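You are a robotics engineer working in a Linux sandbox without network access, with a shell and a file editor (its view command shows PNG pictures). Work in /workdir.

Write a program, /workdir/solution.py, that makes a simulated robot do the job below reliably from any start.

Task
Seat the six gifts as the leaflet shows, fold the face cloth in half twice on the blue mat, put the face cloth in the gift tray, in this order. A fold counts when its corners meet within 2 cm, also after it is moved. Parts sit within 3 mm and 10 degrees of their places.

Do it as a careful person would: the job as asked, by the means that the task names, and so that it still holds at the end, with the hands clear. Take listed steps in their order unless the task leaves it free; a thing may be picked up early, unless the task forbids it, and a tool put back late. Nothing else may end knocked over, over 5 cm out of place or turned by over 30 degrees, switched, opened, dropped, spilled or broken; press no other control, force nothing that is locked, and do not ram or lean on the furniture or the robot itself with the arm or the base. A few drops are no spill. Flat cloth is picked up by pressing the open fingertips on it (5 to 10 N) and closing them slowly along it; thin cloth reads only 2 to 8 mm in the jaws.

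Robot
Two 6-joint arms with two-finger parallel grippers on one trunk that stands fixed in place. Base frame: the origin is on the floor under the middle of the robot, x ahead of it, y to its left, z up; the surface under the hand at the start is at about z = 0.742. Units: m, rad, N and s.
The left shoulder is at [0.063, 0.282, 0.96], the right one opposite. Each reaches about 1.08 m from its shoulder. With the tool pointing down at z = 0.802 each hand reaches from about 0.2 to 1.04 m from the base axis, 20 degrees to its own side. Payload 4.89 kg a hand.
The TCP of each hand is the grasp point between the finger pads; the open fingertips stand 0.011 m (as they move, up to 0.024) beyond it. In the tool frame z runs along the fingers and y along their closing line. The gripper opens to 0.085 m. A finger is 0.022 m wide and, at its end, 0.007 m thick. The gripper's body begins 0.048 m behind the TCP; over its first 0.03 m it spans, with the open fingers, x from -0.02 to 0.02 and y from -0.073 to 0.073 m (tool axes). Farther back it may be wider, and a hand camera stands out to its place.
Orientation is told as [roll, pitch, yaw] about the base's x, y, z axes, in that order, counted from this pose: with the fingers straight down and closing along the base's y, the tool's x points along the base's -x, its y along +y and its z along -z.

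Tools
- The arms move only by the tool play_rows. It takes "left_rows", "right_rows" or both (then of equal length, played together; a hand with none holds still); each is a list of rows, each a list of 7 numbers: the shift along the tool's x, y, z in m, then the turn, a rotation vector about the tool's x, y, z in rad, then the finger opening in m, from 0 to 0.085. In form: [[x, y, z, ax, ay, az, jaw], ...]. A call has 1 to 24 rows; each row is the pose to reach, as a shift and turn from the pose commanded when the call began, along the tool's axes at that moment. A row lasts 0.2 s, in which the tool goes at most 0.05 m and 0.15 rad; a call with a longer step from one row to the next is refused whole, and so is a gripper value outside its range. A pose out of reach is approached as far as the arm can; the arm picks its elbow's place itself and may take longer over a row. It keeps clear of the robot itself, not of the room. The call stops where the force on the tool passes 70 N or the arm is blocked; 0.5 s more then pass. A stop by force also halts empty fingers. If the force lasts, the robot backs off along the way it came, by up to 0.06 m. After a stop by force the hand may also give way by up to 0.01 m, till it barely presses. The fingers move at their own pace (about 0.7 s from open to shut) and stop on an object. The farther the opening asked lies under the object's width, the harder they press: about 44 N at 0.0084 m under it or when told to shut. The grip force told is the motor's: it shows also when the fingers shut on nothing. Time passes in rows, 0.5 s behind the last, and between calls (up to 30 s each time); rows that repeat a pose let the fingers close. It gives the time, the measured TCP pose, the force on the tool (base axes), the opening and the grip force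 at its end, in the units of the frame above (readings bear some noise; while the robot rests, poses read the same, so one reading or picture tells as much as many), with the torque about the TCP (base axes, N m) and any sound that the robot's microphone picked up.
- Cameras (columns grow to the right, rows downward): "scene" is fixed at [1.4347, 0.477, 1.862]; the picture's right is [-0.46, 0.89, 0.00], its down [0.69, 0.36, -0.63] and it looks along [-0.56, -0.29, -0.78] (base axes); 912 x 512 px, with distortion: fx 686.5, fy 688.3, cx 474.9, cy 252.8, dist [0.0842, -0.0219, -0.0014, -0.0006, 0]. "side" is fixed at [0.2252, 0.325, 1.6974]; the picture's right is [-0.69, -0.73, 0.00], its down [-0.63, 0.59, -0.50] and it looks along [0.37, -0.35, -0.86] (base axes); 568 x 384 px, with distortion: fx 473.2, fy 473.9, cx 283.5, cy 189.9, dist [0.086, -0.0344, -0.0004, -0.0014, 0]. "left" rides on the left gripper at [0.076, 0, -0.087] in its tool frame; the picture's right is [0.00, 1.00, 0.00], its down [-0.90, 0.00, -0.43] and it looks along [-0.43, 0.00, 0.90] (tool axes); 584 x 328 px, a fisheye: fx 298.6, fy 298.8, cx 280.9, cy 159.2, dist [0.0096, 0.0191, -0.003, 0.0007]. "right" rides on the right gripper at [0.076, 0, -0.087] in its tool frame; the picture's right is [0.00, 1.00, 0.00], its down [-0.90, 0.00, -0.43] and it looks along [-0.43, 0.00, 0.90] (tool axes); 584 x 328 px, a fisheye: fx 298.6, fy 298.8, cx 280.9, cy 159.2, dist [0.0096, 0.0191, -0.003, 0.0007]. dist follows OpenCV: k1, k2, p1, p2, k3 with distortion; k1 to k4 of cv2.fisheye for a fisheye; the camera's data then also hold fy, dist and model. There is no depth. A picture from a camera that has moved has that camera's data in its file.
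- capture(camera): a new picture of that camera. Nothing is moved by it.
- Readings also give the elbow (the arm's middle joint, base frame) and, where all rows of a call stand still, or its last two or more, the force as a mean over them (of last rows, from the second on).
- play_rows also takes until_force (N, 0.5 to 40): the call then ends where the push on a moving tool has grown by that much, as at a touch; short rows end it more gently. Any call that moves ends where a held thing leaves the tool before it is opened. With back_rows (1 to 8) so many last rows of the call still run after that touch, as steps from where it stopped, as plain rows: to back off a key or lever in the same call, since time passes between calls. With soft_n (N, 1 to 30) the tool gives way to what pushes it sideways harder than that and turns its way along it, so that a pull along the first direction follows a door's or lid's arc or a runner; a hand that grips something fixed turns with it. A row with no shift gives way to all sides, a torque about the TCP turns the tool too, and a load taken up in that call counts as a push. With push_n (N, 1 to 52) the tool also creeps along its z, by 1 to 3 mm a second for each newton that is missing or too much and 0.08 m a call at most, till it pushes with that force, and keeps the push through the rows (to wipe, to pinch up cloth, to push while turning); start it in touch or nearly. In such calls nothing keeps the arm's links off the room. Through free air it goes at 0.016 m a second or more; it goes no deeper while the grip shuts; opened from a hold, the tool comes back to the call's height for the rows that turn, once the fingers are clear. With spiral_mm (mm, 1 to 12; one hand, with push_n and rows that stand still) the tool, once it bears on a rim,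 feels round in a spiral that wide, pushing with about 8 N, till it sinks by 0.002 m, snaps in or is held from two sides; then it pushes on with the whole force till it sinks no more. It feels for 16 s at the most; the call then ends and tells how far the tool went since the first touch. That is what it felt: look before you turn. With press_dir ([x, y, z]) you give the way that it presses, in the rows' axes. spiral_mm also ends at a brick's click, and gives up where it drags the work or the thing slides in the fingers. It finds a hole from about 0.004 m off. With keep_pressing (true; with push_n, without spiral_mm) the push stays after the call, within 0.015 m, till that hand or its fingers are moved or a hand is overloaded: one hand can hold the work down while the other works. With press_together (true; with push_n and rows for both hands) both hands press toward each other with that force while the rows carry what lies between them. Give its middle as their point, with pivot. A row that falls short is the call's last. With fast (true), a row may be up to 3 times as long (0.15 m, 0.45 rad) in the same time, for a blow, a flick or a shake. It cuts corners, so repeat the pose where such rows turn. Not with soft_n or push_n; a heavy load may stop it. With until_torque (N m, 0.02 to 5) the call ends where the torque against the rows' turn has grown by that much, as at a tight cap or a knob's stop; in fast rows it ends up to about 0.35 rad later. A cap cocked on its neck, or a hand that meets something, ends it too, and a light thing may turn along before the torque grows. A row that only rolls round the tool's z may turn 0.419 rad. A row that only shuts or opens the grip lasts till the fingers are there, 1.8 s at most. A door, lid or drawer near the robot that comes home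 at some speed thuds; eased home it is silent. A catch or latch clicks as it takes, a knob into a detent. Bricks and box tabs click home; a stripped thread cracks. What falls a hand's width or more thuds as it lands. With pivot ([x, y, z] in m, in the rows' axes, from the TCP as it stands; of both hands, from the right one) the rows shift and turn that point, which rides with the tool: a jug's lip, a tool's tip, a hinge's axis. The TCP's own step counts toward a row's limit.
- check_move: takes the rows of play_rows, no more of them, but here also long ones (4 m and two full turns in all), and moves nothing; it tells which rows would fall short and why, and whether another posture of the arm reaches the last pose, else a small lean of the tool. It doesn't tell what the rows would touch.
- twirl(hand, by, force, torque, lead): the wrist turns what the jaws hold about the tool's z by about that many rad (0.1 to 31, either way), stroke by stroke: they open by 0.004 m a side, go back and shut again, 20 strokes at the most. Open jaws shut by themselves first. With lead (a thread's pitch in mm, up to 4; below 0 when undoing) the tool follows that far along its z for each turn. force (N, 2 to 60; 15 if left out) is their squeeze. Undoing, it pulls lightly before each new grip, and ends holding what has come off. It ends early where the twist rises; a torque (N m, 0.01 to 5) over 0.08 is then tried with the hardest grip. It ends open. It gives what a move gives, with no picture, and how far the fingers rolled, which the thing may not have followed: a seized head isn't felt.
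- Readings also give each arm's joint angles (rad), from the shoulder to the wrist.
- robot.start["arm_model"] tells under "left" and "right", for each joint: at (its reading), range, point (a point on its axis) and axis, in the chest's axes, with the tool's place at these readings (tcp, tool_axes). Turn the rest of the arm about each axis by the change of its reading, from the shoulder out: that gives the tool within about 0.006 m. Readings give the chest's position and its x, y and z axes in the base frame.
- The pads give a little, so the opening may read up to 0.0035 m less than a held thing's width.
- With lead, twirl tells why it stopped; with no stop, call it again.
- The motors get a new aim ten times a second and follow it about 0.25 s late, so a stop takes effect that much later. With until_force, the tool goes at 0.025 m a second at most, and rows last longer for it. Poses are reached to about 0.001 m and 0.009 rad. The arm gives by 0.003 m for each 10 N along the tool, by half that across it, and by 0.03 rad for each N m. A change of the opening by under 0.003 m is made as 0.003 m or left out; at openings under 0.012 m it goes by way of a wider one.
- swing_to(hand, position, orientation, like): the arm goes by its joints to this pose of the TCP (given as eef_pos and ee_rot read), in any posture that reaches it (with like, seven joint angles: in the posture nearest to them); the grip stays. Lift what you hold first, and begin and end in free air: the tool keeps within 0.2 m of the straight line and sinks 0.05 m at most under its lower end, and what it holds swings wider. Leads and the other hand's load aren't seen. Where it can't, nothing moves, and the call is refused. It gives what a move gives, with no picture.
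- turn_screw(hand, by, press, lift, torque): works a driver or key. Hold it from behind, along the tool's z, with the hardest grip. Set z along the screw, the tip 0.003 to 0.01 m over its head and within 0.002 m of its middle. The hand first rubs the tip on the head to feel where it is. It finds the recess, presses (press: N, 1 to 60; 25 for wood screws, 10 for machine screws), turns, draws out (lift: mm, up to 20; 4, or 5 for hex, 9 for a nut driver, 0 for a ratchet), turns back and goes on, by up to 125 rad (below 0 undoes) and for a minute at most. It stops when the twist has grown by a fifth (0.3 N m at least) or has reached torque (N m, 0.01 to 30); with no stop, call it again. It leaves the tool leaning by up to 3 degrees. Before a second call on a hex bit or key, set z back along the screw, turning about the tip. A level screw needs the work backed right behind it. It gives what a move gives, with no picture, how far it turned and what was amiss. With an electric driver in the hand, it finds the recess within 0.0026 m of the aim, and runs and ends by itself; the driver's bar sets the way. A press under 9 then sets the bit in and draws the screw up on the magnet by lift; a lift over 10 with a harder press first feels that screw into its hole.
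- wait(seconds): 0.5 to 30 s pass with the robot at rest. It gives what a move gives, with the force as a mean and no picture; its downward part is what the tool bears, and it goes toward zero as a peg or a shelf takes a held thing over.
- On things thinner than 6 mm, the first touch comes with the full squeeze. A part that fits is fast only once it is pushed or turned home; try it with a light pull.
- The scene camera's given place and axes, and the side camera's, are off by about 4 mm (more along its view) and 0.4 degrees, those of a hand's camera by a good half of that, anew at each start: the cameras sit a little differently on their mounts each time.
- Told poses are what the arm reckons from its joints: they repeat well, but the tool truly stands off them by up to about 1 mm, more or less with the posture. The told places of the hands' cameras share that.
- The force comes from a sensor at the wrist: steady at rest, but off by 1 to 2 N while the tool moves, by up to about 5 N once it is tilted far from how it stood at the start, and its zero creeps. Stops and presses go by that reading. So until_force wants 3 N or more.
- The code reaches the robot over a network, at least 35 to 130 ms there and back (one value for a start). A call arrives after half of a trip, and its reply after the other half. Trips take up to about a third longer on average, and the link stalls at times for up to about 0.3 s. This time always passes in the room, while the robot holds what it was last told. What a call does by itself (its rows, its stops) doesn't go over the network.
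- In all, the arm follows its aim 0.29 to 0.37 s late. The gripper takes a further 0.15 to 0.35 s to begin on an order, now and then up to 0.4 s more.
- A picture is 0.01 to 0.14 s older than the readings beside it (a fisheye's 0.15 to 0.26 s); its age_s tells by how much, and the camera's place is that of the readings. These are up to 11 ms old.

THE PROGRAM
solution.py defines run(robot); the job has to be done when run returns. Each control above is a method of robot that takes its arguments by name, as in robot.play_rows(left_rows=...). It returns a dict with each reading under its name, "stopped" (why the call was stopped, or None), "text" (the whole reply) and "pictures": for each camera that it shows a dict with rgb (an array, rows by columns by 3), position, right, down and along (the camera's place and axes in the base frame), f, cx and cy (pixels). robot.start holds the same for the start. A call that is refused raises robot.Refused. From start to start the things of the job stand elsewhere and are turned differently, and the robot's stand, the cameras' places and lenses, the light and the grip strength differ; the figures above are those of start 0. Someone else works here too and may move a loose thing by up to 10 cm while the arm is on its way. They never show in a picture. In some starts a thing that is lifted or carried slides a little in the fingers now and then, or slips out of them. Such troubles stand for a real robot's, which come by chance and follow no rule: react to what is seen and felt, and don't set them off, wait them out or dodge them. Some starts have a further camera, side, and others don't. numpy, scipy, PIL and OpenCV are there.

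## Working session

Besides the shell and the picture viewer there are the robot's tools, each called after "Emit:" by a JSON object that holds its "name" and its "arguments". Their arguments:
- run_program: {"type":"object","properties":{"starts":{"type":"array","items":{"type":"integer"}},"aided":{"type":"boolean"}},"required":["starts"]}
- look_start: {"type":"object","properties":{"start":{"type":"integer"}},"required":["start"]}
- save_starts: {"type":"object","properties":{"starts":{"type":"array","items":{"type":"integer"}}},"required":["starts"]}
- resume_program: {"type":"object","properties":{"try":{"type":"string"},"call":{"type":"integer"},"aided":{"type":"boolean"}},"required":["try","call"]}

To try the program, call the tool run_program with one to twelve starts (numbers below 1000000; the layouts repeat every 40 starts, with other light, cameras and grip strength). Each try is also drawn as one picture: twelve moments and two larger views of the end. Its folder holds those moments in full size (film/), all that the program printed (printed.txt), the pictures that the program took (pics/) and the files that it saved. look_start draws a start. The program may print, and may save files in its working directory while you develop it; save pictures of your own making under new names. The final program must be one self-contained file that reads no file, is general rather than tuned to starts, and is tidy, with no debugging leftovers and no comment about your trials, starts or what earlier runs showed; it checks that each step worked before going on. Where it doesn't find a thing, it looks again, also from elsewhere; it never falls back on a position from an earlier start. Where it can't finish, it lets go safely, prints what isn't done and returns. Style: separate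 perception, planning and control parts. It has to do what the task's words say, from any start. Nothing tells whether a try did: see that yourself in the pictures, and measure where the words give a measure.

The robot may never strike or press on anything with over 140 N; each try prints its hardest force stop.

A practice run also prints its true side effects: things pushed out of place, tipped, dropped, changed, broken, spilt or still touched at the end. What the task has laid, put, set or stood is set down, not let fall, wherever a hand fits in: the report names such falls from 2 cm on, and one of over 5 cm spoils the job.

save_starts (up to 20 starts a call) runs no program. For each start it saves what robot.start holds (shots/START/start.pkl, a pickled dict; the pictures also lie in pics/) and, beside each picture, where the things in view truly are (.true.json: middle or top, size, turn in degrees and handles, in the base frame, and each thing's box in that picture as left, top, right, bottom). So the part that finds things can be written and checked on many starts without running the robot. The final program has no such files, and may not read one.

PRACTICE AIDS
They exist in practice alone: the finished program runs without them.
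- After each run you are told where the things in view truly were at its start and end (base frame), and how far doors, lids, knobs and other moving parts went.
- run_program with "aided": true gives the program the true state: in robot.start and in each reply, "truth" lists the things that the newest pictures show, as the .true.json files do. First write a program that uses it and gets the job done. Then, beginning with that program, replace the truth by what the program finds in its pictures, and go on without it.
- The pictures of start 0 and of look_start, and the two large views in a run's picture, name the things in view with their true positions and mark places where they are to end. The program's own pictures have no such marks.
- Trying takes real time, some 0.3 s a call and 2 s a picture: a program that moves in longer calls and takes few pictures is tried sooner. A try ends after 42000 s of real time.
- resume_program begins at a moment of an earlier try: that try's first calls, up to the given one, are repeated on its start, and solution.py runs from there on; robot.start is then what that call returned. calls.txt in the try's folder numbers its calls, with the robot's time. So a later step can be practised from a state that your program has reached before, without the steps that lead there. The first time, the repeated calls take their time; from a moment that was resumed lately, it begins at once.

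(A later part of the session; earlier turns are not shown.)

```bash
cd /workdir && cat src/60_control.py | head -340
```

```text
# ======================================================================================
# Control
# ======================================================================================


class Setback(Exception):
    """A move did not go as planned; the step has to look again and start over."""


class Slip(Setback):
    """A held thing has left the fingers."""


class Jam(Setback):
    """An arm cannot get where it is to go."""


def persist(arms, step, tries, failure):
    """Do a step; after a setback, or a picture that makes no sense, let go and start it over."""
    last = None
    for _ in range(tries):
        try:
            return step()
        except (Setback, ValueError, IndexError, cv2.error) as setback:
            last = setback
            arms.back_off(setback)
    raise Unfinished(f"{failure} ({last})")


def rows_along(now, path):
    """The rows that take a tool from its pose through those of a path."""
    return [np.concatenate([(pose.position - now.position) @ now.axes,
                            Rotation.from_matrix(now.axes.T @ pose.axes).as_rotvec(),
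                            [np.clip(pose.opening, 0, OPEN)]]).tolist() for pose in path]


class Arms:
    """Moves the two hands and keeps their latest readings."""

    def __init__(self, robot, bench):
        self.robot, self.bench, self.readings = robot, bench, robot.start
        self.openings = {hand: min(OPEN, max(0.0, self.width(hand))) for hand in HANDS}

    def width(self, hand):
        return self.readings[hand + "_width"]

    def holds(self, hand):
        return self.readings[hand + "_grip_force"] > 3 and self.width(hand) > 0.002

    def force(self, hand):
        return np.array(self.readings[hand + "_ft_force"])

    def pose(self, hand):
        roll, pitch, yaw = self.readings[hand + "_ee_rot"]
        return Pose(np.array(self.readings[hand + "_eef_pos"]), tool_axes(yaw, pitch, roll),
                    self.openings[hand])

    def poses(self):
        return {hand: self.pose(hand) for hand in HANDS}

    def is_at(self, hand, goal):
        now = self.pose(hand)
        return norm(now.position - goal.position) < 0.012 and turn_between(now, goal) < 0.08

    def rests(self, hand):
        return any(self.is_at(hand, rest_pose(hand, stage)) for stage in range(len(REST_PLACES)))

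    def play(self, paths, **options):
        """Play one pose a row for each hand; tells whether a touch that was asked for ended it."""
        for first in range(0, len(next(iter(paths.values()))), 24):
            parts = {hand: path[first:first + 24] for hand, path in paths.items()}
            rows = {hand + "_rows": rows_along(self.pose(hand), part) for hand, part in parts.items()}
            try:
                self.readings = self.robot.play_rows(**rows, **options)
            except self.robot.Refused as refusal:
                raise Jam(f"a move was refused: {refusal}") from refusal
            self.openings.update({hand: rows[hand + "_rows"][-1][6] for hand in paths})
            stopped = self.readings["stopped"]
            if stopped and ("spiral_mm" in options or "as was asked" in stopped):
                return True
            if stopped:
                raise (Slip if "left the tool" in stopped else Setback)(stopped)
            if "out of reach" in self.readings["text"] and not all(self.is_at(h, p[-1]) for h, p in parts.items()):
                raise Jam("a hand fell short")
        return False

    def follow(self, ways, step=0.04, turn=0.13, **options):
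        """Lead the hands together along straight lines through their poses."""
        paths = {hand: [self.pose(hand)] for hand in ways}
        for goals in zip(*ways.values()):
            count, excess = 1, np.inf
            while excess > 1:
                share = np.linspace(0, 1, count + 1)
                legs = [sweep(hand, paths[hand][-1], goal, share) for hand, goal in zip(ways, goals)]
                excess = max(max(norm(a.position - b.position) / step, turn_between(a, b) / turn)
                             for leg in legs for a, b in zip(leg, leg[1:]))
                count = max(count + 1, int(count * excess))
            for hand, leg in zip(ways, legs):
                paths[hand] += leg[1:]
        return self.play({hand: path[1:] + path[-1:] for hand, path in paths.items()}, **options)

    def move(self, hand, *way, **options):
        return self.follow({hand: way}, **options)

    def grip(self, hand, opening):
        """Open or shut the fingers and wait until they are there or hold something."""
        for _ in range(3):
            before = self.width(hand)
            self.play({hand: [self.pose(hand)._replace(opening=opening)] * 2})
            if abs(self.width(hand) - opening) < 0.002 or abs(self.width(hand) - before) < 0.0005:
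                return

    def rise(self, hand, z):
        """Lift the fingertips to at least a height, drawing the arm in if it is at full stretch."""
        now = self.pose(hand)
        if tips(now)[2] < z - 0.005:
            goal = shifted(now, UP * (z - tips(now)[2]))
            lacking = max(0.0, 0.01 - posture(hand, goal).slack)
            self.move(hand, shifted(goal, lacking * unit(ARM_BASE[hand] - goal.position)))

    def travel(self, hand, goal, berth=0.08):
        """Go to a pose through free air; the other arm goes to rest if it is in the way or within a berth."""
        other = other_hand(hand)
        if not self.rests(other) and arm_gap(posture(hand, goal), posture(other, self.pose(other))) < berth:
            self._try_route(other, rest_pose(other))
        if self._try_route(hand, goal):
            return
        for resting, stage in ((other, 0), (hand, 0), (other, 0), (other, 1), (other, 2)):
            if self._try_route(resting, rest_pose(resting, stage)) and self._try_route(hand, goal):
                return
        raise Jam(f"the {hand} arm has no free way")

    def clear_way(self, hand, way):
        """Send the other arm to rest if it stands near these poses or the way up from the last."""
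        other = other_hand(hand)
        arms = [posture(hand, pose) for pose in (*way, shifted(way[-1], UP * HOVER))]

        def gap():
            beside = posture(other, self.pose(other))
            return min(arm_gap(arm, beside) for arm in arms)

        for stage in range(len(REST_PLACES)):
            if gap() < 0.04:
                self._try_route(other, rest_pose(other, stage))
        if gap() < 0.01:
            raise Jam(f"the {other} arm is in the way")

    def clear_view(self, hand, target):
        """Send the other arm to rest if it may hide what this hand is to look at."""
        other = other_hand(hand)
        if norm((posture(other, self.pose(other)).centres - target)[:, :2]).min() < 0.28:
            self._try_route(other, rest_pose(other))

    def _try_route(self, hand, goal):
        other = other_hand(hand)
        beside = posture(other, self.pose(other))
        way = (arm_gap(posture(hand, goal), beside) > 0.01
               and self.bench.route(hand, self.pose(hand), goal, beside))
        if way:
            with suppress(Setback):
                self.move(hand, *way)
        return self.is_at(hand, goal)

    def let_go(self):
        """Set down whatever the hands hold, open them and lift them clear."""
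        for hand in HANDS:
            for step in (self._lower, self._open, lambda h: self.rise(h, TABLE + 0.11)):
                with suppress(Setback):
                    step(hand)

    def _lower(self, hand):
        if self.holds(hand):
            now = self.pose(hand)
            self.move(hand, shifted(now, UP * min(0.0, TABLE + 0.012 - tips(now)[2])),
                      step=0.005, until_force=5)

    def _open(self, hand):
        self.grip(hand, np.clip(self.width(hand) + 0.007, 0.03, OPEN))

    def rest(self, hand):
        if norm(self.pose(hand).position - rest_pose(hand).position) > 0.02:
            self.travel(hand, rest_pose(hand))

    def back_off(self, setback):
        """Get the hands ready for a new attempt."""
        if isinstance(setback, Jam):
            self.withdraw()
        else:
            self.let_go()

    def withdraw(self):
        """Let go and, if it is known what stands in the way, send both hands to rest."""
        self.let_go()
        for hand in HANDS if self.bench.mat is not None else ():
            with suppress(Setback):
                self.rest(hand)


class Eyes:
    """Takes pictures, moving a hand where that is needed, and keeps the bench up to date."""

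    def __init__(self, robot, arms, bench):
        self.robot, self.arms, self.bench = robot, arms, bench
        self.fixed = [name for name in robot.start["pictures"] if name not in HANDS] or ["scene"]
        self.balances, self.mounts = {}, {}

    def view(self, camera, picture=None):
        if picture is None:
            time.sleep(0.3)  # pictures lag, so the arm has to have been still for a moment
            picture = self.robot.capture(camera=camera)["pictures"][camera]
        view = View(picture, self.balances.get(camera), self.mounts.get(camera),
                    self.arms.width(camera) if camera in HANDS else None)
        self.balances[camera] = view.balance
        if len(self.bench.seated) == len(GIFTS):
            view.mark_bare_mat(self.bench.mat, self.bench.tray)
        return view

    def look_at(self, target, distance, hands=HANDS, yaws=ALL_YAWS, raised=0.0):
        plan = plan_look(self.bench, hands, target, distance, yaws, raised, self.arms.poses())
        if plan is None:
            return None
        try:
            self.arms.travel(*plan)
        except Setback:
            return None
        return self.view(plan[0])

    def look_around(self):
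        """Views of the mat from one place after another."""
        for camera in self.fixed:
            yield self.view(camera)
        for spot in ((0, 0), (-0.22, 0), (0.22, 0), (-0.1, 0.15), (-0.1, -0.15)):
            view = self.look_at(at_height(to_world(self.bench.mat, spot), TABLE), 0.42)
            if view:
                yield view

    def peer(self, targets, place):
        """A view of some points with a hand's camera at a place, or None."""
        plan = plan_peer(self.bench, targets, place, self.arms.poses())
        with suppress(Setback):
            if plan:
                self.arms.travel(*plan)
                return self.view(plan[0])
        return None

    def circle(self, point):
        """Slanted views of a point from up to four sides."""
        targets = point + at_height(disc(0.06)[::12])
        nearest = heading(min((base - point for base in ARM_BASE.values()), key=norm))
        tries = ((self.peer(targets, point + at_height(out * direction(nearest + side), 0.18))
                  for out in (0.15, 0.1, 0.05)) for side in (2.3, 0.8, -0.8, -2.3))
        return list(filter(None, (next(filter(None, views), None) for views in tries)))

    def survey(self):
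        """Find the mat, the leaflet, the tray, the cloth and the gifts."""
        bench = self.bench
        views = [self.view(*item) for item in self.robot.start["pictures"].items()]
        bench.mat = find_mat(views) if views else None
        if bench.mat is None:
            for hand in HANDS:
                self.arms.rise(hand, rest_pose(hand).position[2])
                views.append(self.view(hand))
                self.arms.rest(hand)
            views += [self.view(camera) for camera in self.fixed]
            bench.mat = find_mat(views)
        if bench.mat is None:
            raise Unfinished("the blue mat was not found")
        for hand in HANDS:
            self.arms.rise(hand, TABLE + LEAFLET_HEIGHT + 0.04)
        overview = self.look_at(at_height(bench.mat, TABLE), 0.46)
        views += [overview] if overview else []
        bench.leaflet_sides = (leaflet_side(views, bench.mat),)
        bench.cloth = max((cloth_cover(view, bench.mat) for view in views), key=len)
        self.find_tray(views)
        self.find_gifts(views)

    def find_tray(self, views=(), may_move=True):
        mat, earlier = self.bench.mat, self.bench.tray if self.mounts else None
        found = [find_tray(view, mat, earlier) for view in views]
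        further = (find_tray(view, mat, earlier) for view in (self.look_around() if may_move else ()))
        for score, pose in itertools.chain(sorted(found, key=lambda f: -f[0]), further):
            if score > 0.4:
                self.bench.tray = pose
                return
        raise Setback("the gift tray was not found")

    def track_tray(self, view):
        """Update the tray from a close view; tells whether it could be measured exactly."""
        bench = self.bench
        pose = measure_tray(view, bench.tray)
        if pose is None:
            score, rough = find_tray(view, bench.mat, bench.tray if self.mounts else None)
            pose = measure_tray(view, rough) if score > 0.25 else None
        if pose is not None:
            bench.tray = pose
        return pose is not None

    def view_insert(self, hands, turn, distance):
        """A view of the insert from one side, in which the tray has been measured."""
        target = at_height(to_world(self.bench.tray, box(*INSERT).mean(0)), INSERT_TOP)
        yaws = heading(target - ARM_BASE[hands[0]]) + turn + np.array([-0.3, 0.0, 0.3])
        view = self.look_at(target, distance, hands, yaws)
        if view and not self.track_tray(view):
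            self.find_tray()
            raise Setback("the tray is not where it was")
        return view

    def views_of_insert(self, hand, sides):
        views = []
        for turn, distance in sides:
            before = self.bench.tray
            view = self.view_insert([hand], turn, distance)
            if views and norm(before[:2] - self.bench.tray[:2]) > (0.004 if hand in self.mounts else 0.016):
                raise Setback("the tray has moved")
            views += [view] if view else []
        return views

    def calibrate(self, hand):
        """Find how a hand's camera sits on its mount, from views of the insert from all sides."""
        if hand in self.mounts:
            return
        views = self.views_of_insert(hand, ((0.0, 0.3), (-1.7, 0.2), (1.7, 0.2)))
        self.mounts[hand] = np.zeros(6)
        if len(views) > 1:
            shots = [shot for view in views for shot in tray_shots(view, self.bench.tray)]
            self.bench.tray, self.mounts[hand], _ = fit_edges(
                shots, self.bench.tray, (0.014, 0.006, 0.002), fit_mount=True)

    def check_gifts(self):
        """Look at the insert from two sides and keep as seated only the gifts that show so."""
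        hand = min(self.mounts or HANDS, key=lambda h: norm(ARM_BASE[h][:2] - self.bench.tray[:2]))
        views = self.views_of_insert(hand, ((-1.2, 0.2), (1.2, 0.2)))
        views += self.views_of_insert(hand, ((0.0, 0.2),)) if len(views) < 2 else []
        self.bench.seated = {gift for gift in GIFTS if sits_in(views, gift, self.bench.pocket(gift))}
        for gift in self.bench.seated:
            self.bench.loose.pop(gift, None)

    def find_gifts(self, views):
        """Note where the gifts stand, as far as these views or further ones show them."""
        chart, tray = Chart(self.bench.mat, MAT + (0.16, 0.04), 0.002), self.bench.tray
```

```bash
cd /workdir && cat src/60_control.py | tail -n +341
```

```text
        views, further = list(views), self.look_around()
        for gift in GIFTS:
            found = [spot_gift(view, gift, chart, tray) for view in views]
            while max(score for score, _ in found) < (0.55 if gift.period else 0.72):
                views += itertools.islice(further, 1)
                if len(views) == len(found):
                    break
                found.append(spot_gift(views[-1], gift, chart, tray))
            score, spot = max(found, key=lambda f: f[0])
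            if score > 0.3:
                self.bench.loose[gift] = spot

    def likely_places(self, gift):
        """Where a gift may lie, by views of the whole mat; the likeliest place first."""
        views, chart = list(self.look_around()), Chart(self.bench.mat, MAT + (0.3, 0.2), 0.002)
        ground = self.bench.ground(chart, gift)
        untried = self.bench.leaflet_sides[0] * to_local(chart.pose, chart.points)[..., 1] < MAT[1] / 2
        for _ in range(4):
            _, lie = find_lie(views, gift, chart, ground, untried)
            yield lie.centre
            untried *= norm(chart.points - lie.centre[:2]) > 0.04

    def find_lie(self, gift, places=()):
        """How a gift lies, seen from all sides; it is looked for at the places and then all over."""
        doubtful = [(0.45, None)]
        for place in itertools.chain(places, self.likely_places(gift)):
            score, lie = self.lie_near(gift, place)
            if score > 0.4 and norm((lie.centre - place)[:2]) > 0.025:
                score, lie = self.lie_near(gift, lie.centre)
            if score > 0.52:
                return lie
            doubtful.append((score, lie))
        _, lie = max(doubtful, key=lambda f: f[0])
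        if lie is None:
            raise Setback(f"the {gift.name} was not found")
        return lie

    def lie_near(self, gift, place):
        views, chart = self.circle(place), Chart((*place[:2], 0.0), (0.18, 0.18), 0.001)
        if len(views) < 2:
            return 0.0, None
        score, lie = find_lie(views, gift, chart, self.bench.ground(chart, gift), norm(chart.points - place[:2]) < 0.06)
        partly_hidden = box_distance(self.bench.tray, TRAY, lie.centre) < -0.015
        return score + 0.11 * partly_hidden, lie

    def find_cloth(self, z=TABLE + 0.004, distance=0.48):
        """The cloth, its outline taken to be at a height, from a hand's view that shows all of it."""
        bench = self.bench
        guesses = [bench.cloth.mean(0)] if len(bench.cloth) else []
        guesses += [to_world(bench.mat, (x, 0)) for x in (0.0, 0.2, -0.2)]
        cloth = None
        for count in range(5):
            target = at_height(guesses[0], z)
            hands = sorted(HANDS, key=lambda h: (h not in self.mounts, norm(ARM_BASE[h] - target)))
            for hand in hands[::-1] if count == 3 else hands:
                self.arms.clear_view(hand, target)
                view = self.look_at(target, distance + 0.03 * min(count, 2), [hand], raised=0.14)
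                if view:
                    break
            shown = view or self.view(self.fixed[0])
            outline, whole = cloth_outline(shown, bench.mat, z)
            if outline is None:
                guesses.append(guesses.pop(0))
                continue
            bench.cloth, guesses[0] = outline[::10], outline.mean(0)
            cloth = describe_cloth(shown, outline, z)
            if whole and view:
                self.track_tray(view)
                break
        if cloth is None:
            raise Unfinished("the face cloth was not found")
        return cloth

    def find_folded(self, expected, layers):
        """The folded cloth and its corners, in the order of those expected."""
        cloth = self.find_cloth(TABLE + 0.004 * layers, 0.36)
        quad = fitted_quad(cloth.outline, expected)
        if quad is None:
            raise Setback("a fold went wrong")
        return cloth, quad

    def hems_at(self, quad, k, layers):
        """The hems at one corner of the cloth, measured from straight above."""
        corner = at_height(quad[k], TABLE + 0.005 * layers)
        inward = bisector(quad, k)
        targets = corner + at_height(turned([(-0.015, -0.015), (0.055, 0), (0.045, 0.045), (0, 0.055)],
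                                            inward - np.pi / 4))
        home = unit(min((base - corner for base in ARM_BASE.values()), key=norm)[:2])
        for height, aside in ((0.155, 0.0), (0.2, 0.0), (0.18, 0.04), (0.2, 0.09)):
            view = self.peer(targets, corner + at_height(aside * home, height))
            hems = view and measure_corner(view, corner, inward)
            if hems:
                return hems
        raise Setback("a corner of the face cloth could not be measured")

    def lower_corners(self, point, inward):
        """The corners of the lower layers in the tray, as far as a slanted view shows them."""
        corner = at_height(point, TRAY_FLOOR + 0.005)
        targets = corner + at_height(turned([(-0.015, -0.015), (0.035, -0.01), (-0.01, 0.035)], inward - np.pi / 4))
        for out, height in ((0.13, 0.14), (0.17, 0.18), (0.08, 0.14), (0.1, 0.19), (0.05, 0.15)):
            view = self.peer(targets, corner + at_height(-out * direction(inward), height))
            if view:
                return jutting_corners(view, corner, inward)
        return []

    def gift_near(self, view, gift, point):
        """The exact spot of a gift near a point in a close view, or None; at the point a faint match will do."""
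        score, spot = spot_gift(view, gift, Chart((*point[:2], 0.0), (0.24, 0.24), 0.0015), self.bench.tray)
        least = 0.22 if norm(spot.pose[:2] - point[:2]) < 0.008 else 0.45
        return measure_gift(view, gift, spot) if score > least else None


class GiftPacker:
    """Seats the gifts in the insert, one after the other."""

    def __init__(self, arms, eyes, bench):
        self.arms, self.eyes, self.bench = arms, eyes, bench
        self.random = np.random.default_rng(0)

    def seat_all(self):
        for _ in range(3):
            for gift in self.unseated():
                with suppress(Unfinished):
                    persist(self.arms, partial(self.seat, gift), 8, f"the {gift.name} is not seated")
            if self.all_seated():
                return
        raise Unfinished("not every gift could be seated")

    def unseated(self):
        return [gift for gift in GIFTS if gift not in self.bench.seated]

    def all_seated(self):
        persist(self.arms, self.eyes.check_gifts, 3, "the gifts could not be checked")
        return not self.unseated()

    def seat(self, gift):
        if gift not in self.bench.loose:
            self.recover(gift)
        if gift in self.bench.seated:
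            return
        for _ in range(3):
            plan, stage = self.approach(gift)
            origin = self.bench.loose[gift]
            hang = self.pick_up(gift, plan)
            if stage is None:
                self.insert(gift, plan, hang, origin)
                return
            self.put_aside(gift, plan, hang, stage)
        raise Setback(f"the {gift.name} cannot be brought to its pocket")

    def recover(self, gift):
        """Find a gift that has gone astray and, unless it is seated, stand it where a hand can take it."""
        bench = self.bench
        for hand in HANDS:
            self.eyes.calibrate(hand)
        self.eyes.view_insert(HANDS, 0.0, 0.3)
        places = [at_height(bench.pocket(gift).pose, TRAY_RIM)]
        for _ in range(6):
            lie = self.eyes.find_lie(gift, places)
            if stands_at(gift, lie, bench.pocket(gift)):
                bench.seated.add(gift)
                return
            if ready_to_seat(bench, gift, lie, self.arms.poses()):
                bench.loose[gift] = standing_spot(lie)
                return
            plan = plan_turning(bench, gift, lie, self.arms.poses(), self.chance)
            places = [self.turn_over(gift, *plan) if plan else self.coax(gift, lie)]
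        raise Setback(f"the {gift.name} could not be stood upright")

    def chance(self):
        return self.random.normal(0, 0.1)

    def turn_over(self, gift, grip, way, end, after):
        """Take a gift as it lies and set it down at a free place; gives where it is then."""
        arms, hand = self.arms, grip.hand
        arms.clear_way(hand, [grip.grasp, *way, end])
        arms.travel(hand, shifted(grip.grasp, HOVER * way_out(grip.grasp))._replace(opening=grip.opening))
        self.take(gift, hand, grip.grasp)
        way = [pose._replace(opening=arms.openings[hand]) for pose in (*way, end)]
        arms.move(hand, *way[:-1], step=0.016, turn=0.1)
        self.lower(hand, way[-1])
        self.release(hand, 0.016)
        return after.centre

    def coax(self, gift, lie):
        """Draw a gift out into the open with the shut fingertips on its top; gives where it is then."""
        plan = plan_coaxing(self.bench, gift, lie, self.chance)
        if plan is None:
            raise Setback(f"no hand reaches the {gift.name}")
        arms, (hand, pose, shift) = self.arms, plan
        arms.clear_way(hand, [pose, shifted(pose, shift)])
        arms.travel(hand, shifted(pose, UP * HOVER))
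        self.lower(hand, pose)
        arms.move(hand, shifted(arms.pose(hand), shift), step=0.002, push_n=6)
        arms.move(hand, shifted(arms.pose(hand), UP * HOVER))
        return lie.centre + shift

    def plan(self, gift):
        """A transfer to the pocket, or else to a stage from which the other hand can take over."""
        bench, now, favoured = self.bench, self.arms.poses(), self.eyes.mounts
        spot = bench.loose[gift]
        plan = plan_transfer(bench, gift, spot, bench.pocket(gift), now, favoured)
        if plan:
            return plan, None
        stage = plan_staging(bench, gift, spot, now, favoured)
        if stage is None:
            del bench.loose[gift]
            raise Setback(f"no hand can take the {gift.name}")
        return plan_transfer(bench, gift, spot, stage, now, favoured), stage

    def approach(self, gift):
        """Hover over a gift until a close view shows it right under the hand."""
        for _ in range(4):
            plan, stage = self.plan(gift)
            self.eyes.calibrate(plan.hand)
            expected = self.bench.loose.pop(gift)
            grasp = gift_grasp(gift, expected, plan.yaw, plan.pitch)
            self.arms.travel(plan.hand, shifted(grasp, UP * HOVER)._replace(
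                opening=min(OPEN, grasp.opening + plan.spread)))
            spot = self.eyes.gift_near(self.eyes.view(plan.hand), gift, expected.pose)
            if spot is None:
                raise Setback(f"the {gift.name} is not where it was")
            twist = wrap(spot.pose[2] - expected.pose[2], gift.period) if gift.period else 0.0
            spot.pose[2] = expected.pose[2] + twist
            self.bench.loose[gift] = spot
            if norm(spot.pose[:2] - expected.pose[:2]) < 0.008 and abs(twist) < 0.12:
                return plan, stage
        raise Setback(f"the {gift.name} could not be measured")

    def take(self, gift, hand, grasp):
        """Go down from above a gift and grip it."""
        arms = self.arms
        spread = grasp._replace(opening=arms.openings[hand])
        arms.clear_way(hand, [spread])
        arms.move(hand, shifted(spread, way_out(grasp) * (0.028 + 0.02 * abs(grasp.axes[2, 0]))))
        if arms.move(hand, spread, step=0.005, until_force=8):
            if norm(arms.pose(hand).position - grasp.position) > 0.003:
                raise Setback("a finger met something")
            arms.move(hand, shifted(arms.pose(hand), UP * 0.002))
        arms.grip(hand, grasp.opening - 0.0055)
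        if not arms.holds(hand) or arms.width(hand) > grasp.opening + 0.003:
            raise Setback(f"the {gift.name} is not in the fingers")

    def pick_up(self, gift, plan):
        """Grip a gift that stands upright; gives how far its foot hangs below the TCP."""
        spot = self.bench.loose.pop(gift)
        self.take(gift, plan.hand, gift_grasp(gift, spot, plan.yaw, plan.pitch))
        return self.arms.pose(plan.hand).position[2] - spot.foot

    def held_at(self, gift, plan, hang, goal):
        """The hand's pose that has the held gift standing at a spot."""
        end = gift_grasp(gift, goal, plan.yaw + plan.turn, plan.pitch)
        return Pose(at_height(end.position, goal.foot + hang), end.axes, self.arms.openings[plan.hand])

    def carry(self, gift, plan, hang, goal):
        arms, hand, end = self.arms, plan.hand, self.held_at(gift, plan, hang, goal)
        if self.bench.margin(hand, end) < -0.005:
            raise Setback("the place is out of this hand's reach")
        way = carry_way(self.bench, gift, hand, arms.pose(hand), end, hang)
        arms.clear_way(hand, way)
        arms.move(hand, *way, step=0.016, turn=0.1)

    def lower(self, hand, end):
        """Go down until the held gift touches; gives how far above the end pose that was."""
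        arms = self.arms
        above = shifted(end, UP * (arms.pose(hand).position[2] - end.position[2]))
        arms.move(hand, above, shifted(end, UP * min(0.02, above.position[2] - end.position[2])), step=0.012)
        arms.move(hand, shifted(end, -UP * 0.01), step=0.002, until_force=5)
        return arms.pose(hand).position[2] - end.position[2]

    def release(self, hand, spread=0.007):
        self.arms.grip(hand, min(OPEN, self.arms.width(hand) + spread))
        self.arms.move(hand, shifted(self.arms.pose(hand), UP * HOVER))

    def put_aside(self, gift, plan, hang, spot):
        self.carry(gift, plan, hang, spot)
        self.lower(plan.hand, self.held_at(gift, plan, hang, spot))
        self.release(plan.hand)
        self.bench.loose[gift] = spot

    def insert(self, gift, plan, hang, origin):
        """Set the held gift into its pocket, and see that it sits there."""
        arms, hand = self.arms, plan.hand
        try:
            self.hover(gift, plan, hang)
        except Setback:
            if arms.holds(hand):
                self.put_aside(gift, plan._replace(turn=0.0), hang, origin)
                self.eyes.find_tray()
            raise
        if self.lower(hand, self.held_at(gift, plan, hang, self.bench.pocket(gift))) > 0.0065:
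            arms.play({hand: [arms.pose(hand)] * 3}, push_n=7, spiral_mm=4)
        self.release(hand)
        arms.grip(hand, OPEN)
        view = self.eyes.view(hand)
        self.eyes.track_tray(view)
        if not sits_in([view], gift, self.bench.pocket(gift)):
            raise Setback(f"the {gift.name} did not go into its pocket")
        self.bench.seated.add(gift)

    def hover(self, gift, plan, hang):
        """Carry the gift on until a close view shows its pocket right under it."""
        for _ in range(4):
            aim = self.bench.pocket(gift)
            self.carry(gift, plan, hang, aim)
            if not self.eyes.track_tray(self.eyes.view(plan.hand)):
                self.eyes.find_tray([self.eyes.view(camera) for camera in self.eyes.fixed], False)
            elif norm(self.bench.pocket(gift).pose[:2] - aim.pose[:2]) < 0.008:
                return
        raise Setback("the pocket could not be measured")
```

```bash
cd /workdir && cat src/65_control_cloth.py
```

```text
class ClothHands:
    """Does strokes on the cloth."""

    def __init__(self, arms, eyes):
        self.arms, self.eyes = arms, eyes

    def handle(self, plan, cloth, pace=0.03):
        if plan is None:
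            raise Setback("no hand reaches the face cloth")
        self.get_ready(plan, cloth)
        take = plan.poses("take")
        grips = {"pinch": self.pinch, "grope": self.grope, "scoop": self.scoop, "touch": self.touch}
        for kind, grip in grips.items():
            poses = {hand: take[hand] for hand, stroke in plan.strokes.items() if stroke.grip == kind}
            if poses:
                grip(poses)
        if all(stroke.lift for stroke in plan.strokes.values()):
            self.lead(plan.poses("lift"), pace)
            plan = self.pull_taut(plan) if len(take) == 2 else plan
        self.lead(plan.poses("lead"), pace)
        leave = plan.poses("leave")
        self.arms.follow({hand: poses[:1] for hand, poses in leave.items()}, step=0.003, turn=0.05)
        self.arms.follow({hand: poses[1:] for hand, poses in leave.items()}, step=0.01)
        for hand in leave:
            self.arms.rise(hand, CLOTH_HOVER)

    def get_ready(self, plan, cloth):
        """Bring the hands to the start of their strokes, and see that the cloth still lies as it did."""
        ways = plan.poses("take", "lift", "lead", "leave")
        goals = {hand: way[0] for hand, way in ways.items()}
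        for hand in goals if len(goals) == 1 else ():
            self.arms.clear_way(hand, ways[hand])
        for hand in (*goals, *goals):
            if not self.arms.is_at(hand, goals[hand]):
                self.arms.travel(hand, goals[hand], berth=0.0)
        if not all(self.arms.is_at(*goal) for goal in goals.items()):
            raise Jam("the arms are in each other's way")
        hand = next(iter(goals))
        if not lies_as_before(self.eyes.view(hand), cloth.outline, goals[hand].position):
            raise Setback("the face cloth has moved")

    def pinch(self, take):
        """Press the open fingertips on the cloth and close them along it."""
        self.arms.follow({hand: [shifted(poses[1], UP * 0.02)] for hand, poses in take.items()}, step=0.02)
        self.arms.follow({hand: poses[1:2] for hand, poses in take.items()}, step=0.004, until_force=6)
        paths = {}
        for hand, poses in take.items():
            now, slide = self.arms.pose(hand), at_height(tips(poses[2]) - tips(poses[1]))
            paths[hand] = [Pose(now.position + t * slide, now.axes, PINCH * (1 - t))
                           for t in np.clip(np.arange(-3, 8) / 6, 0, 1)]
        self.arms.play(paths, push_n=7)
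        self.expect_cloth(take)

    def touch(self, take):
        self.arms.follow({hand: [shifted(poses[1], UP * 0.012)] for hand, poses in take.items()}, step=0.02)
        self.arms.follow({hand: poses[1:2] for hand, poses in take.items()}, step=0.003)

    def scoop(self, take):
        """Set the open fingertips down across a hem and close them along the cloth."""
        self.touch(take)
        self.close(take)

    def grope(self, take):
        """Scoop where it is not known how thick the cloth lies."""
        raised = {}
        for hand, poses in take.items():
            self.arms.move(hand, shifted(poses[1], UP * 0.025), step=0.02)
            touched = self.arms.move(hand, poses[1], step=0.004, until_force=10)
            rise = touched * (self.arms.pose(hand).position - poses[1].position) * UP
            raised[hand] = [shifted(pose, rise) for pose in poses]
        self.close(raised)

    def close(self, take):
        self.arms.play({hand: poses[2:] + poses[-1:] * 3 for hand, poses in take.items()})
        self.expect_cloth(take)

    def expect_cloth(self, hands):
        if min(self.arms.width(hand) for hand in hands) < 0.002:
            raise Setback("the fingers did not get the face cloth")

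    def lead(self, ways, pace):
        """Lead the cloth along; if it slips from one of two hands, the other still brings it down."""
        try:
            self.arms.follow(ways, step=pace)
        except Slip:
            hand = next(filter(self.arms.holds, ways), None)
            if hand is None:
                raise
            passed = norm(np.array([pose.position for pose in ways[hand]]) - self.arms.pose(hand).position).argmin()
            self.arms.follow({hand: way[passed:] for hand, way in ways.items()}, step=pace)

    def pull_taut(self, plan):
        """Part the hands until the hem between them is straight; gives the plan for that width."""
        def apart(poses):
            return norm(np.subtract(*map(tips, poses)))

        ends = {hand: poses[:1] for hand, poses in plan.poses("lead").items()}
        limits = apart(self.arms.poses().values()), apart(sum(ends.values(), []))
        with suppress(Slip):
            if all(map(self.arms.holds, HANDS)):
                self.arms.follow(ends, step=0.0015, until_force=3.5)
        share = np.interp(apart(self.arms.poses().values()) - 0.008, limits, (0, 1))
        return plan._replace(strokes={hand: narrowed(stroke, share) for hand, stroke in plan.strokes.items()})


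class ClothFolder:
    """Spreads the face cloth, folds it twice and lays it in the tray; it starts over if corners miss."""

    def __init__(self, arms, eyes, bench):
        self.arms, self.eyes, self.bench = arms, eyes, bench
        self.hands = ClothHands(arms, eyes)
        self.random = np.random.default_rng(0)
        self.top_corners = []
        self.stowed = None

    def pack(self):
        for hand in HANDS:
            persist(self.arms, partial(self.eyes.calibrate, hand), 3, "the tray could not be measured")
        persist(self.arms, self.fold_and_stow, 10, "the face cloth could not be packed")

    def fold_and_stow(self):
        """Do what is left to do, and see that the cloth lies folded in the tray."""
        place, self.stowed = self.stowed, None
        if place is None:
            cloth, plan = self.spread(*plan_workplaces(self.bench))
            cloth, strip, lower = self.fold_once(cloth, plan)
            cloth, stack = self.fold_again(cloth, strip, lower)
            place = self.stow(cloth, stack)
        self.stowed = self.check_stowed(place)

    def spread(self, workplaces, least):
        """Lay the cloth out until it is flat where it can be folded; gives it and the plan for that."""
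        relaid, last = 0, None
        for count in range(20):
            try:
                cloth = self.eyes.find_cloth()
                cloth, self.top_corners = cloth._replace(corners=self.top_corners or cloth.corners), []
                quad = open_square(cloth)
                plan = None if quad is None else plan_relaying(self.bench, quad, workplaces)
                lenience = relaid if plan else 3
                if quad is not None and unevenness(cloth.outline, quad) < 0.009 + 0.003 * lenience:
                    folding = min((plan_folding(self.bench, np.roll(quad, k, 0)) for k in range(4)), key=slant)
                    if slant(folding) < least + 0.35 + 0.5 * lenience:
                        return cloth, folding
                relaid += quad is not None
                plan = plan or plan_unfolding(self.bench, cloth, workplaces, last,
                                              lambda: self.random.normal(0, 0.02 * count))
                self.hands.handle(plan, cloth)
                self.bench.cloth, last = workplaces[0], plan
            except Setback as setback:
                self.arms.back_off(setback)
        raise Setback("it could not be spread out")

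    def pat(self, cloth, stack, layers):
        plan = plan_pat(self.bench, stack, layers)
        if plan:
            self.hands.handle(plan, cloth)

    def align(self, cloth, quad, k, layers, goal):
        """Nudge the top layer's corner to a goal; gives the hems there."""
        hems = self.eyes.hems_at(quad, k, layers)
        for _ in range(3):
            miss = goal(hems) - hems.top
            plan = 0.007 < norm(miss) < 0.035 and plan_nudge(
                self.bench, hems.top + 0.038 * direction(bisector(quad, k)), 1.2 * miss, layers)
            if not plan:
                break
            self.hands.handle(plan, cloth, 0.004)
            hems = self.eyes.hems_at(quad, k, layers)
        return hems

    def expect_meeting(self, quad, *piles):
        """Each pile holds the corners that are to meet at a corner of the quad, with the top one first."""
        gap = max(norm(a - b) for pile in piles for a, b in itertools.combinations(pile, 2))
        if gap > CORNER_GAP:
            self.top_corners = [Corner(pile[0], bisector(quad, k), np.pi / 4, 1.0, True)
                                for k, pile in enumerate(piles)]
            raise Setback(f"its corners lie {1000 * gap:.0f} mm apart")

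    def fold_once(self, cloth, plan):
        """Gives the cloth, the strip that it has become, and both corners at the end that stays down."""
        bottoms = [self.eyes.hems_at(plan.strip, k, 1).outer for k in (0, 1)]
        self.hands.handle(plan.handling, cloth)
        cloth, strip = self.eyes.find_folded(plan.strip, 2)
        lead = LAYER_LEAD * unit(strip[1] - strip[0])
        piles = np.array([[self.align(cloth, strip, k, 2, lambda _: bottom + lead).top, bottom]
                          for k, bottom in enumerate(bottoms)])
        self.expect_meeting(strip, *piles)
        strip[:2] = piles.mean(1) - lead / 2
        return cloth, strip, piles[1]

    def fold_again(self, cloth, strip, lower):
        """Gives the cloth and the stack that it has become."""
        self.hands.handle(best_hand(self.bench, second_fold_stroke(strip)), cloth)
        cloth, stack = self.eyes.find_folded(stack_of(strip), 4)
        self.pat(cloth, stack, 4)
        along, across = unit(stack[0] - stack[[3, 1]])
        goal = lower.mean(0) - along * ((lower[0] - lower[1]) @ along / 2 + 0.001) - CARRY_CREEP * across
        hems = self.align(cloth, stack, 0, 4, lambda _: goal)
        self.expect_meeting(stack, [hems.top, hems.outer, *lower])
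        return cloth, stack + hems.outer - stack[0]

    def stow(self, cloth, stack):
        """Gives where the corners of the stack should then be."""
        persist(self.arms, partial(self.eyes.view_insert, HANDS, 0.0, 0.25), 3, "the tray could not be measured")
        plan = plan_stowing(self.bench, stack)
        self.hands.handle(plan and plan.handling, cloth, 0.012)
        self.bench.cloth = plan.place
        return plan.place

    def check_stowed(self, place):
        """Gives the corners of the stack, once it is seen inside the compartment with its folds kept."""
        cloth, stack = self.eyes.find_folded(place, IN_TRAY)
        if self.bench.part_distance(COMPARTMENT, cloth.outline).max() > 0.006:
            raise Setback("it does not lie inside its compartment")
        self.pat(cloth, stack, IN_TRAY)
        hems = self.eyes.hems_at(stack, 0, IN_TRAY)
        lower = self.eyes.lower_corners(hems.outer, bisector(stack, 0))
        self.expect_meeting(stack, [hems.top, *hems.jutting, *lower])
        return stack
```

```bash
cd /workdir && cat t/end3.py; python t/end3.py 059 060 061 062 063 | cut -c1-260; cat exp/dbg.py
```

```text
import glob,re,numpy as np,sys
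for f in sorted(sum((glob.glob('/workdir/runs/%s_*/log.txt'%r) for r in sys.argv[1:]),[])):
    L=[l for l in open(f) if ' END u' in l]
    if not L: continue
    u,v,z=[np.array(x.split(),float) for x in re.findall(r' [uvz] \[(.*?)\]',L[-1])]
    P=np.stack([u,v,z],1); D=np.linalg.norm(P[:,None]-P,axis=2); H=np.linalg.norm(P[:,None,:2]-P[:,:2],axis=2)
    print(f[-11:-8],'h%.0f 3d%.0f mir%.0f z%.0f'%(H.max(),D.max(),max(D[0,1],D[1,2],D[2,3],D[0,3]),np.ptp(z)),end=' | ')
422 h18 3d22 mir22 z20 | 423 h16 3d21 mir19 z18 | 424 h12 3d19 mir19 z18 | 425 h16 3d19 mir18 z18 | 430 h16 3d20 mir20 z20 | 431 h16 3d20 mir20 z17 | 432 h17 3d23 mir22 z19 | 433 h16 3d22 mir22 z19 | 445 h13 3d19 mir19 z16 | 453 h14 3d18 mir18 z18 | 456 h18 3d
import pickle,functools,traceback
np.set_printoptions(precision=4,suppress=True,linewidth=250)
LOG=open('log.txt','w'); TR={}; ST={'n':0,'t':0}
def log(*a): print(f"[{ST['n']} t{ST['t']:.0f}]",*a,file=LOG,flush=True)
class Spy:
    def __init__(s,r): s.r=r; s.start=r.start; s.Refused=r.Refused; s.note(r.start)
    def note(s,r):
        ST['t']=r.get('time',ST['t'])
        for n in {t['name'] for t in r.get('truth') or []}: TR[n]=[t for t in r['truth'] if t['name']==n]
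    def __getattr__(s,n):
        def f(**k):
            r=getattr(s.r,n)(**k); ST['n']+=1; s.note(r)
            if r.get('stopped') and 'as was asked' not in r['stopped']: log('STOP',r['stopped'])
            if 'sound' in r.get('text','').lower(): log('SOUND',[l for l in r['text'].split('\n') if 'sound' in l.lower()])
            if n=='capture':
                with open('caps.pkl','ab') as o: pickle.dump(dict(n=ST['n'],t=ST['t'],cam=k['camera'],truth=r.get('truth'),width=ST['arms'].readings.get(k['camera']+'_width'),mount=ST['eyes'].mounts.get(k['camera']),mat=ST['eyes'].bench.mat,tray=ST['eyes'].bench.tray,who=[f.name for f in traceback.extract_stack()[-8:-1] if f.name!='g']),o)
            return r
        return f
def after(cls,name,fn=None):
    o=getattr(cls,name) if cls else globals()[name]
    def g(*a,**k):
        try: r=o(*a,**k)
        except (Setback,Unfinished) as e:
            A=ST['arms']; getattr(e,'logged',0) or log(name,'!!',str(e)[:70],*([[(A.width(h),A.readings[h+'_grip_force']) for h in HANDS]] if 'fingers' in str(e) else [l[:5]+l[l.find('('):] for l in A.readings['text'].split('\n') if 'out of reach' in l] if 'short' in str(e) else [])); e.logged=1; raise
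        if fn: fn(r,*a,**k)
        return r
    setattr(cls,name,g) if cls else globals().__setitem__(name,g)
def terr(gift,pose):
    T=TR.get('guest soap' if 'soap' in gift.name else gift.name)
    if not T: return 'no truth'
    t=min(T,key=lambda t:norm(t['centre'][:2]-pose[:2])); return f"err {((pose[:2]-t['centre'][:2])*1000).round(1)} {wrap(np.degrees(pose[2])-t['yaw'],np.degrees(gift.period)) if gift.period else 0:.0f}deg foot {t['foot_top_z'][0]} tilt {t['tilt']}"
after(Arms,'__init__',lambda r,s,*a: ST.update(arms=s)); after(Eyes,'__init__',lambda r,s,*a: ST.update(eyes=s))
after(Eyes,'calibrate',lambda r,s,h: log('mount',h,(s.mounts[h]*1000).round(1),'tray',s.bench.tray,[t['centre'] for t in TR.get('gift tray',[]) if 'centre' in t]))
after(GiftPacker,'approach',lambda r,s,g: log(g.name,r[0].hand,np.round(r[0][1:],3),r[1] or '',terr(g,s.bench.loose[g].pose)))
after(GiftPacker,'seat',lambda r,s,g: log('   seated',terr(g,s.bench.pocket(g).pose))); after(Arms,'travel')
after(GiftPacker,'lower',lambda r,s,h,e: log('   touch %.1f'%(r*1000),s.arms.force(h)))
after(Eyes,'check_gifts',lambda r,s: log('CHECK',len(s.bench.seated),[terr(g,s.bench.pocket(g).pose) for g in GIFTS if g not in s.bench.seated or 'foot 0.766 tilt 0' not in terr(g,s.bench.pocket(g).pose)]))
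after(Arms,'play',lambda r,s,p,**k: 'spiral_mm' in k and log('   spiral',[l[:200] for l in s.readings['text'].split('\n') if ':' not in l[:22] or 'spiral' in l][:2],((s.pose(list(p)[0]).position-list(p.values())[0][0].position)*1000).round(1)))
after(Eyes,'track_tray',lambda r,s,v: r or log('tray lost'))
def own(): return np.array(TR['face cloth'][0]['own_corners'])
def fc(r,s,*a,**k):
    with open('state%d.pkl'%ST['n'],'wb') as o: pickle.dump(dict(mat=s.bench.mat,tray=s.bench.tray,leaf=s.bench.leaflet_sides,mounts=s.mounts,cloth=s.bench.cloth),o)
    if 'face cloth' not in TR: return log('cloth',round(area(r.outline)/CLOTH**2,2))
    K=own(); log('cloth area %.2f true %.2f'%(area(r.outline)/CLOTH**2,TR['face cloth'][0]['lies_open']),'sides',(norm(K-np.roll(K,-1,0))*1000).round().astype(int),'diag',(norm(K[:2]-K[2:])*1000).round().astype(int),'cand',' '.join('%d:%d/%.1f'%(norm(K[:,:2]-c.point).argmin(),norm(K[:,:2]-c.point).min()*1000,c.likeness) for c in r.corners))
after(Eyes,'find_cloth',fc)
EV=open('ev.pkl','ab')
def ev(kind,**k): pickle.dump(dict(kind=kind,n=ST['n'],t=ST['t'],**k),EV); EV.flush()
mm=lambda a:(np.array(a)*1000).round().astype(int)
def gr(nm):
    def f(r,s,S):
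        ST.update(w=[round(s.arms.width(h)*1000,1) for h in S],tk=[tips(S[h][1]) for h in S]); log('   '+nm,[(h[0],round(s.arms.width(h)*1000,1),round(s.arms.readings[h+'_grip_force']),'tilt %.2f'%np.arcsin(abs(S[h][1].axes[2,0]))) for h in S])
    after(ClothHands,nm,f)
for nm in ('pinch','scoop','grope'): gr(nm)
def rdy(r,s,P,o):
    ST.update(f0={h:s.arms.force(h)[2] for h in HANDS},plan=P,K0='face cloth' in TR and own())
    if 'face cloth' in TR: log('   aim',[(h[0],int(norm(own()[:,:2]-k.take[1].point[:2]).argmin()),round(norm(own()[:,:2]-k.take[1].point[:2]).min()*1000)) for h,k in P.strokes.items()])
after(ClothHands,'get_ready',rdy); after(ClothHands,'handle')
after(ClothHands,'touch',lambda r,s,S: ST.update(force=[round(float(s.arms.force(h)[2]-ST['f0'][h]),1) for h in S]))
after(ClothHands,'pull_taut',lambda r,s,p: log('   taut',mm(norm(np.subtract(*map(tips,s.arms.poses().values())))),[round(float(norm(s.arms.force(h)[:2])),1) for h in HANDS],mm([s.arms.width(h) for h in HANDS]),[int(direction(k.lead[0].heading)@(k.lead[1].point-k.lead[0].point)[:2]>0) for k in p.strokes.values()]))
after(None,'unevenness',lambda r,o,q: log('   uneven %.1f'%(r*1000),mm(norm(q-np.roll(q,1,0)))))
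def spr(r,s,w,l):
    if TR:
        K=own()[:,:2]; st=r[1].strip; bm,bs=(int(norm(K-p).argmin()) for p in st[:2]); ST['ord']=[bs,(2*bs-bm)%4,(2*bm-bs)%4,bm]
    log('ORDER',ST.get('ord'),'slant',round(r[1].slant,2),round(l,2)); ev('spread')
after(ClothFolder,'spread',spr)
def KK(): return own()[ST['ord']] if TR and 'ord' in ST else None
def hem(r,s,q,k,l):
    K=KK(); ev('hems',hems=tuple(r),quad=q.copy(),k=k,l=l,K=K)
    if K is None: return log('   hems',l,k,mm(r.top-r.outer))
    u,v=(unit(q[1]-q[0]),q[1]-q[2]) if l<3 else (unit(q[0]-q[3]+q[1]-q[2]),q[0]-q[1]); v=leftward(u)*np.sign(leftward(u)@v); B=np.array([u,v]).T; P=K[:,:2]
    if l==2: log('   F1 corner',k,'lead',mm((P[2-k]-P[3-3*k])@B),'top err',mm((r.top-P[2-k])@B))
    if l>3 and k==0: log('   F2' if l==4 else '   END','u',mm((P-P[0])@u),'v',mm((P-P[0])@v),'z',mm(K[:,2]-TABLE),'top err',mm((r.top-P[3])@B),'outer err',mm(r.outer@B-(P@B).max(0)),'SPREAD %.1f'%(norm(P[:,None]-P).max()*1000))
after(Eyes,'hems_at',hem)
after(Eyes,'find_folded',lambda r,s,e,l: TR and ev({2:'F1',4:'F2',5:'END'}[l],K0=ST['K0'][ST['ord']],K1=KK(),quad=r[1].copy(),exp=e,slant=ST['plan'].slant,depth=dict(SCOOP_DEPTH),inset=dict(SCOOP_INSET),var=ST.get('var'),w=ST['w'],tk=ST['tk'],force=ST['force'],tray=s.bench.tray))
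after(None,'plan_nudge',lambda r,b,p,sh,l: log('   nudge',mm(sh),slant(r)))
for nm in ('fold_once','fold_again','stow'): after(ClothFolder,nm)
_run=run
def run(robot):
    t=time.time()
    try: _run(Spy(robot))
    finally: log('real',round(time.time()-t))
def ln(r,s,g,p):
    T=TR.get('guest soap' if 'soap' in g.name else g.name); c=r[1].centre if r[1] else p
    t=T and min(T,key=lambda t:norm(t['centre']-c)); b=s.bench
    log('  LIE',g.name[:5],'%.2f'%r[0],'at',mm(to_local(b.tray,c)),mm(c[2]-TABLE),'tilt',r[1] and round(np.degrees(np.arccos(np.clip(r[1].axes[2,2],-1,1)))),*(('/',t['tilt'],'err',mm(norm(c-t['centre']))) if t else ()))
    ev('drop',g=GIFTS.index(g),views=(ST.get('n0',0),ST['n1'],ST['n']),true=t,place=p,fit=r[1] and tuple(r[1]),seated=[GIFTS.index(x) for x in b.seated],loose={GIFTS.index(x):tuple(v) for x,v in b.loose.items()})
after(Eyes,'lie_near',ln); _ci=Eyes.circle
def ci(s,p): ST['n1']=ST['n']; return _ci(s,p)
Eyes.circle=ci
def pt(r,*a):
    gr=r and r.grip; r and log('  TURN %s w%.0f+%.0f p%.0f>%.0f r%.0f up%d'%(gr.hand[0],gr.grasp.opening*1e3,(gr.opening-gr.grasp.opening)*1e3,np.degrees(np.arcsin(gr.grasp.axes[2,0])),np.degrees(gr.pitch),np.degrees(np.arcsin(gr.grasp.axes[2,1])),gr.upright))
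after(None,'plan_turning',pt)
after(None,'plan_coaxing',lambda r,*a: log('  COAX',r and mm(r[2]))); after(GiftPacker,'recover')
after(ClothFolder,'check_stowed',lambda r,s,p: log('DONE',*((TR['face cloth'][0]['lies_open'],TR['face cloth'][0]['top_z']) if TR else ()),'margin',mm(s.bench.part_distance(COMPARTMENT,s.bench.cloth).max())))
after(ClothFolder,'expect_meeting',lambda r,s,q,*P: log('   gap',mm(max(norm(a-b) for p in P for a,b in itertools.combinations(p,2)))))
_pe=persist
def persist(arms,step,*a):
    def st():
        try: return step()
        except (ValueError,IndexError,cv2.error): log('ERROR !!',traceback.format_exc()[-900:]); raise
    return _pe(arms,st,*a)
```

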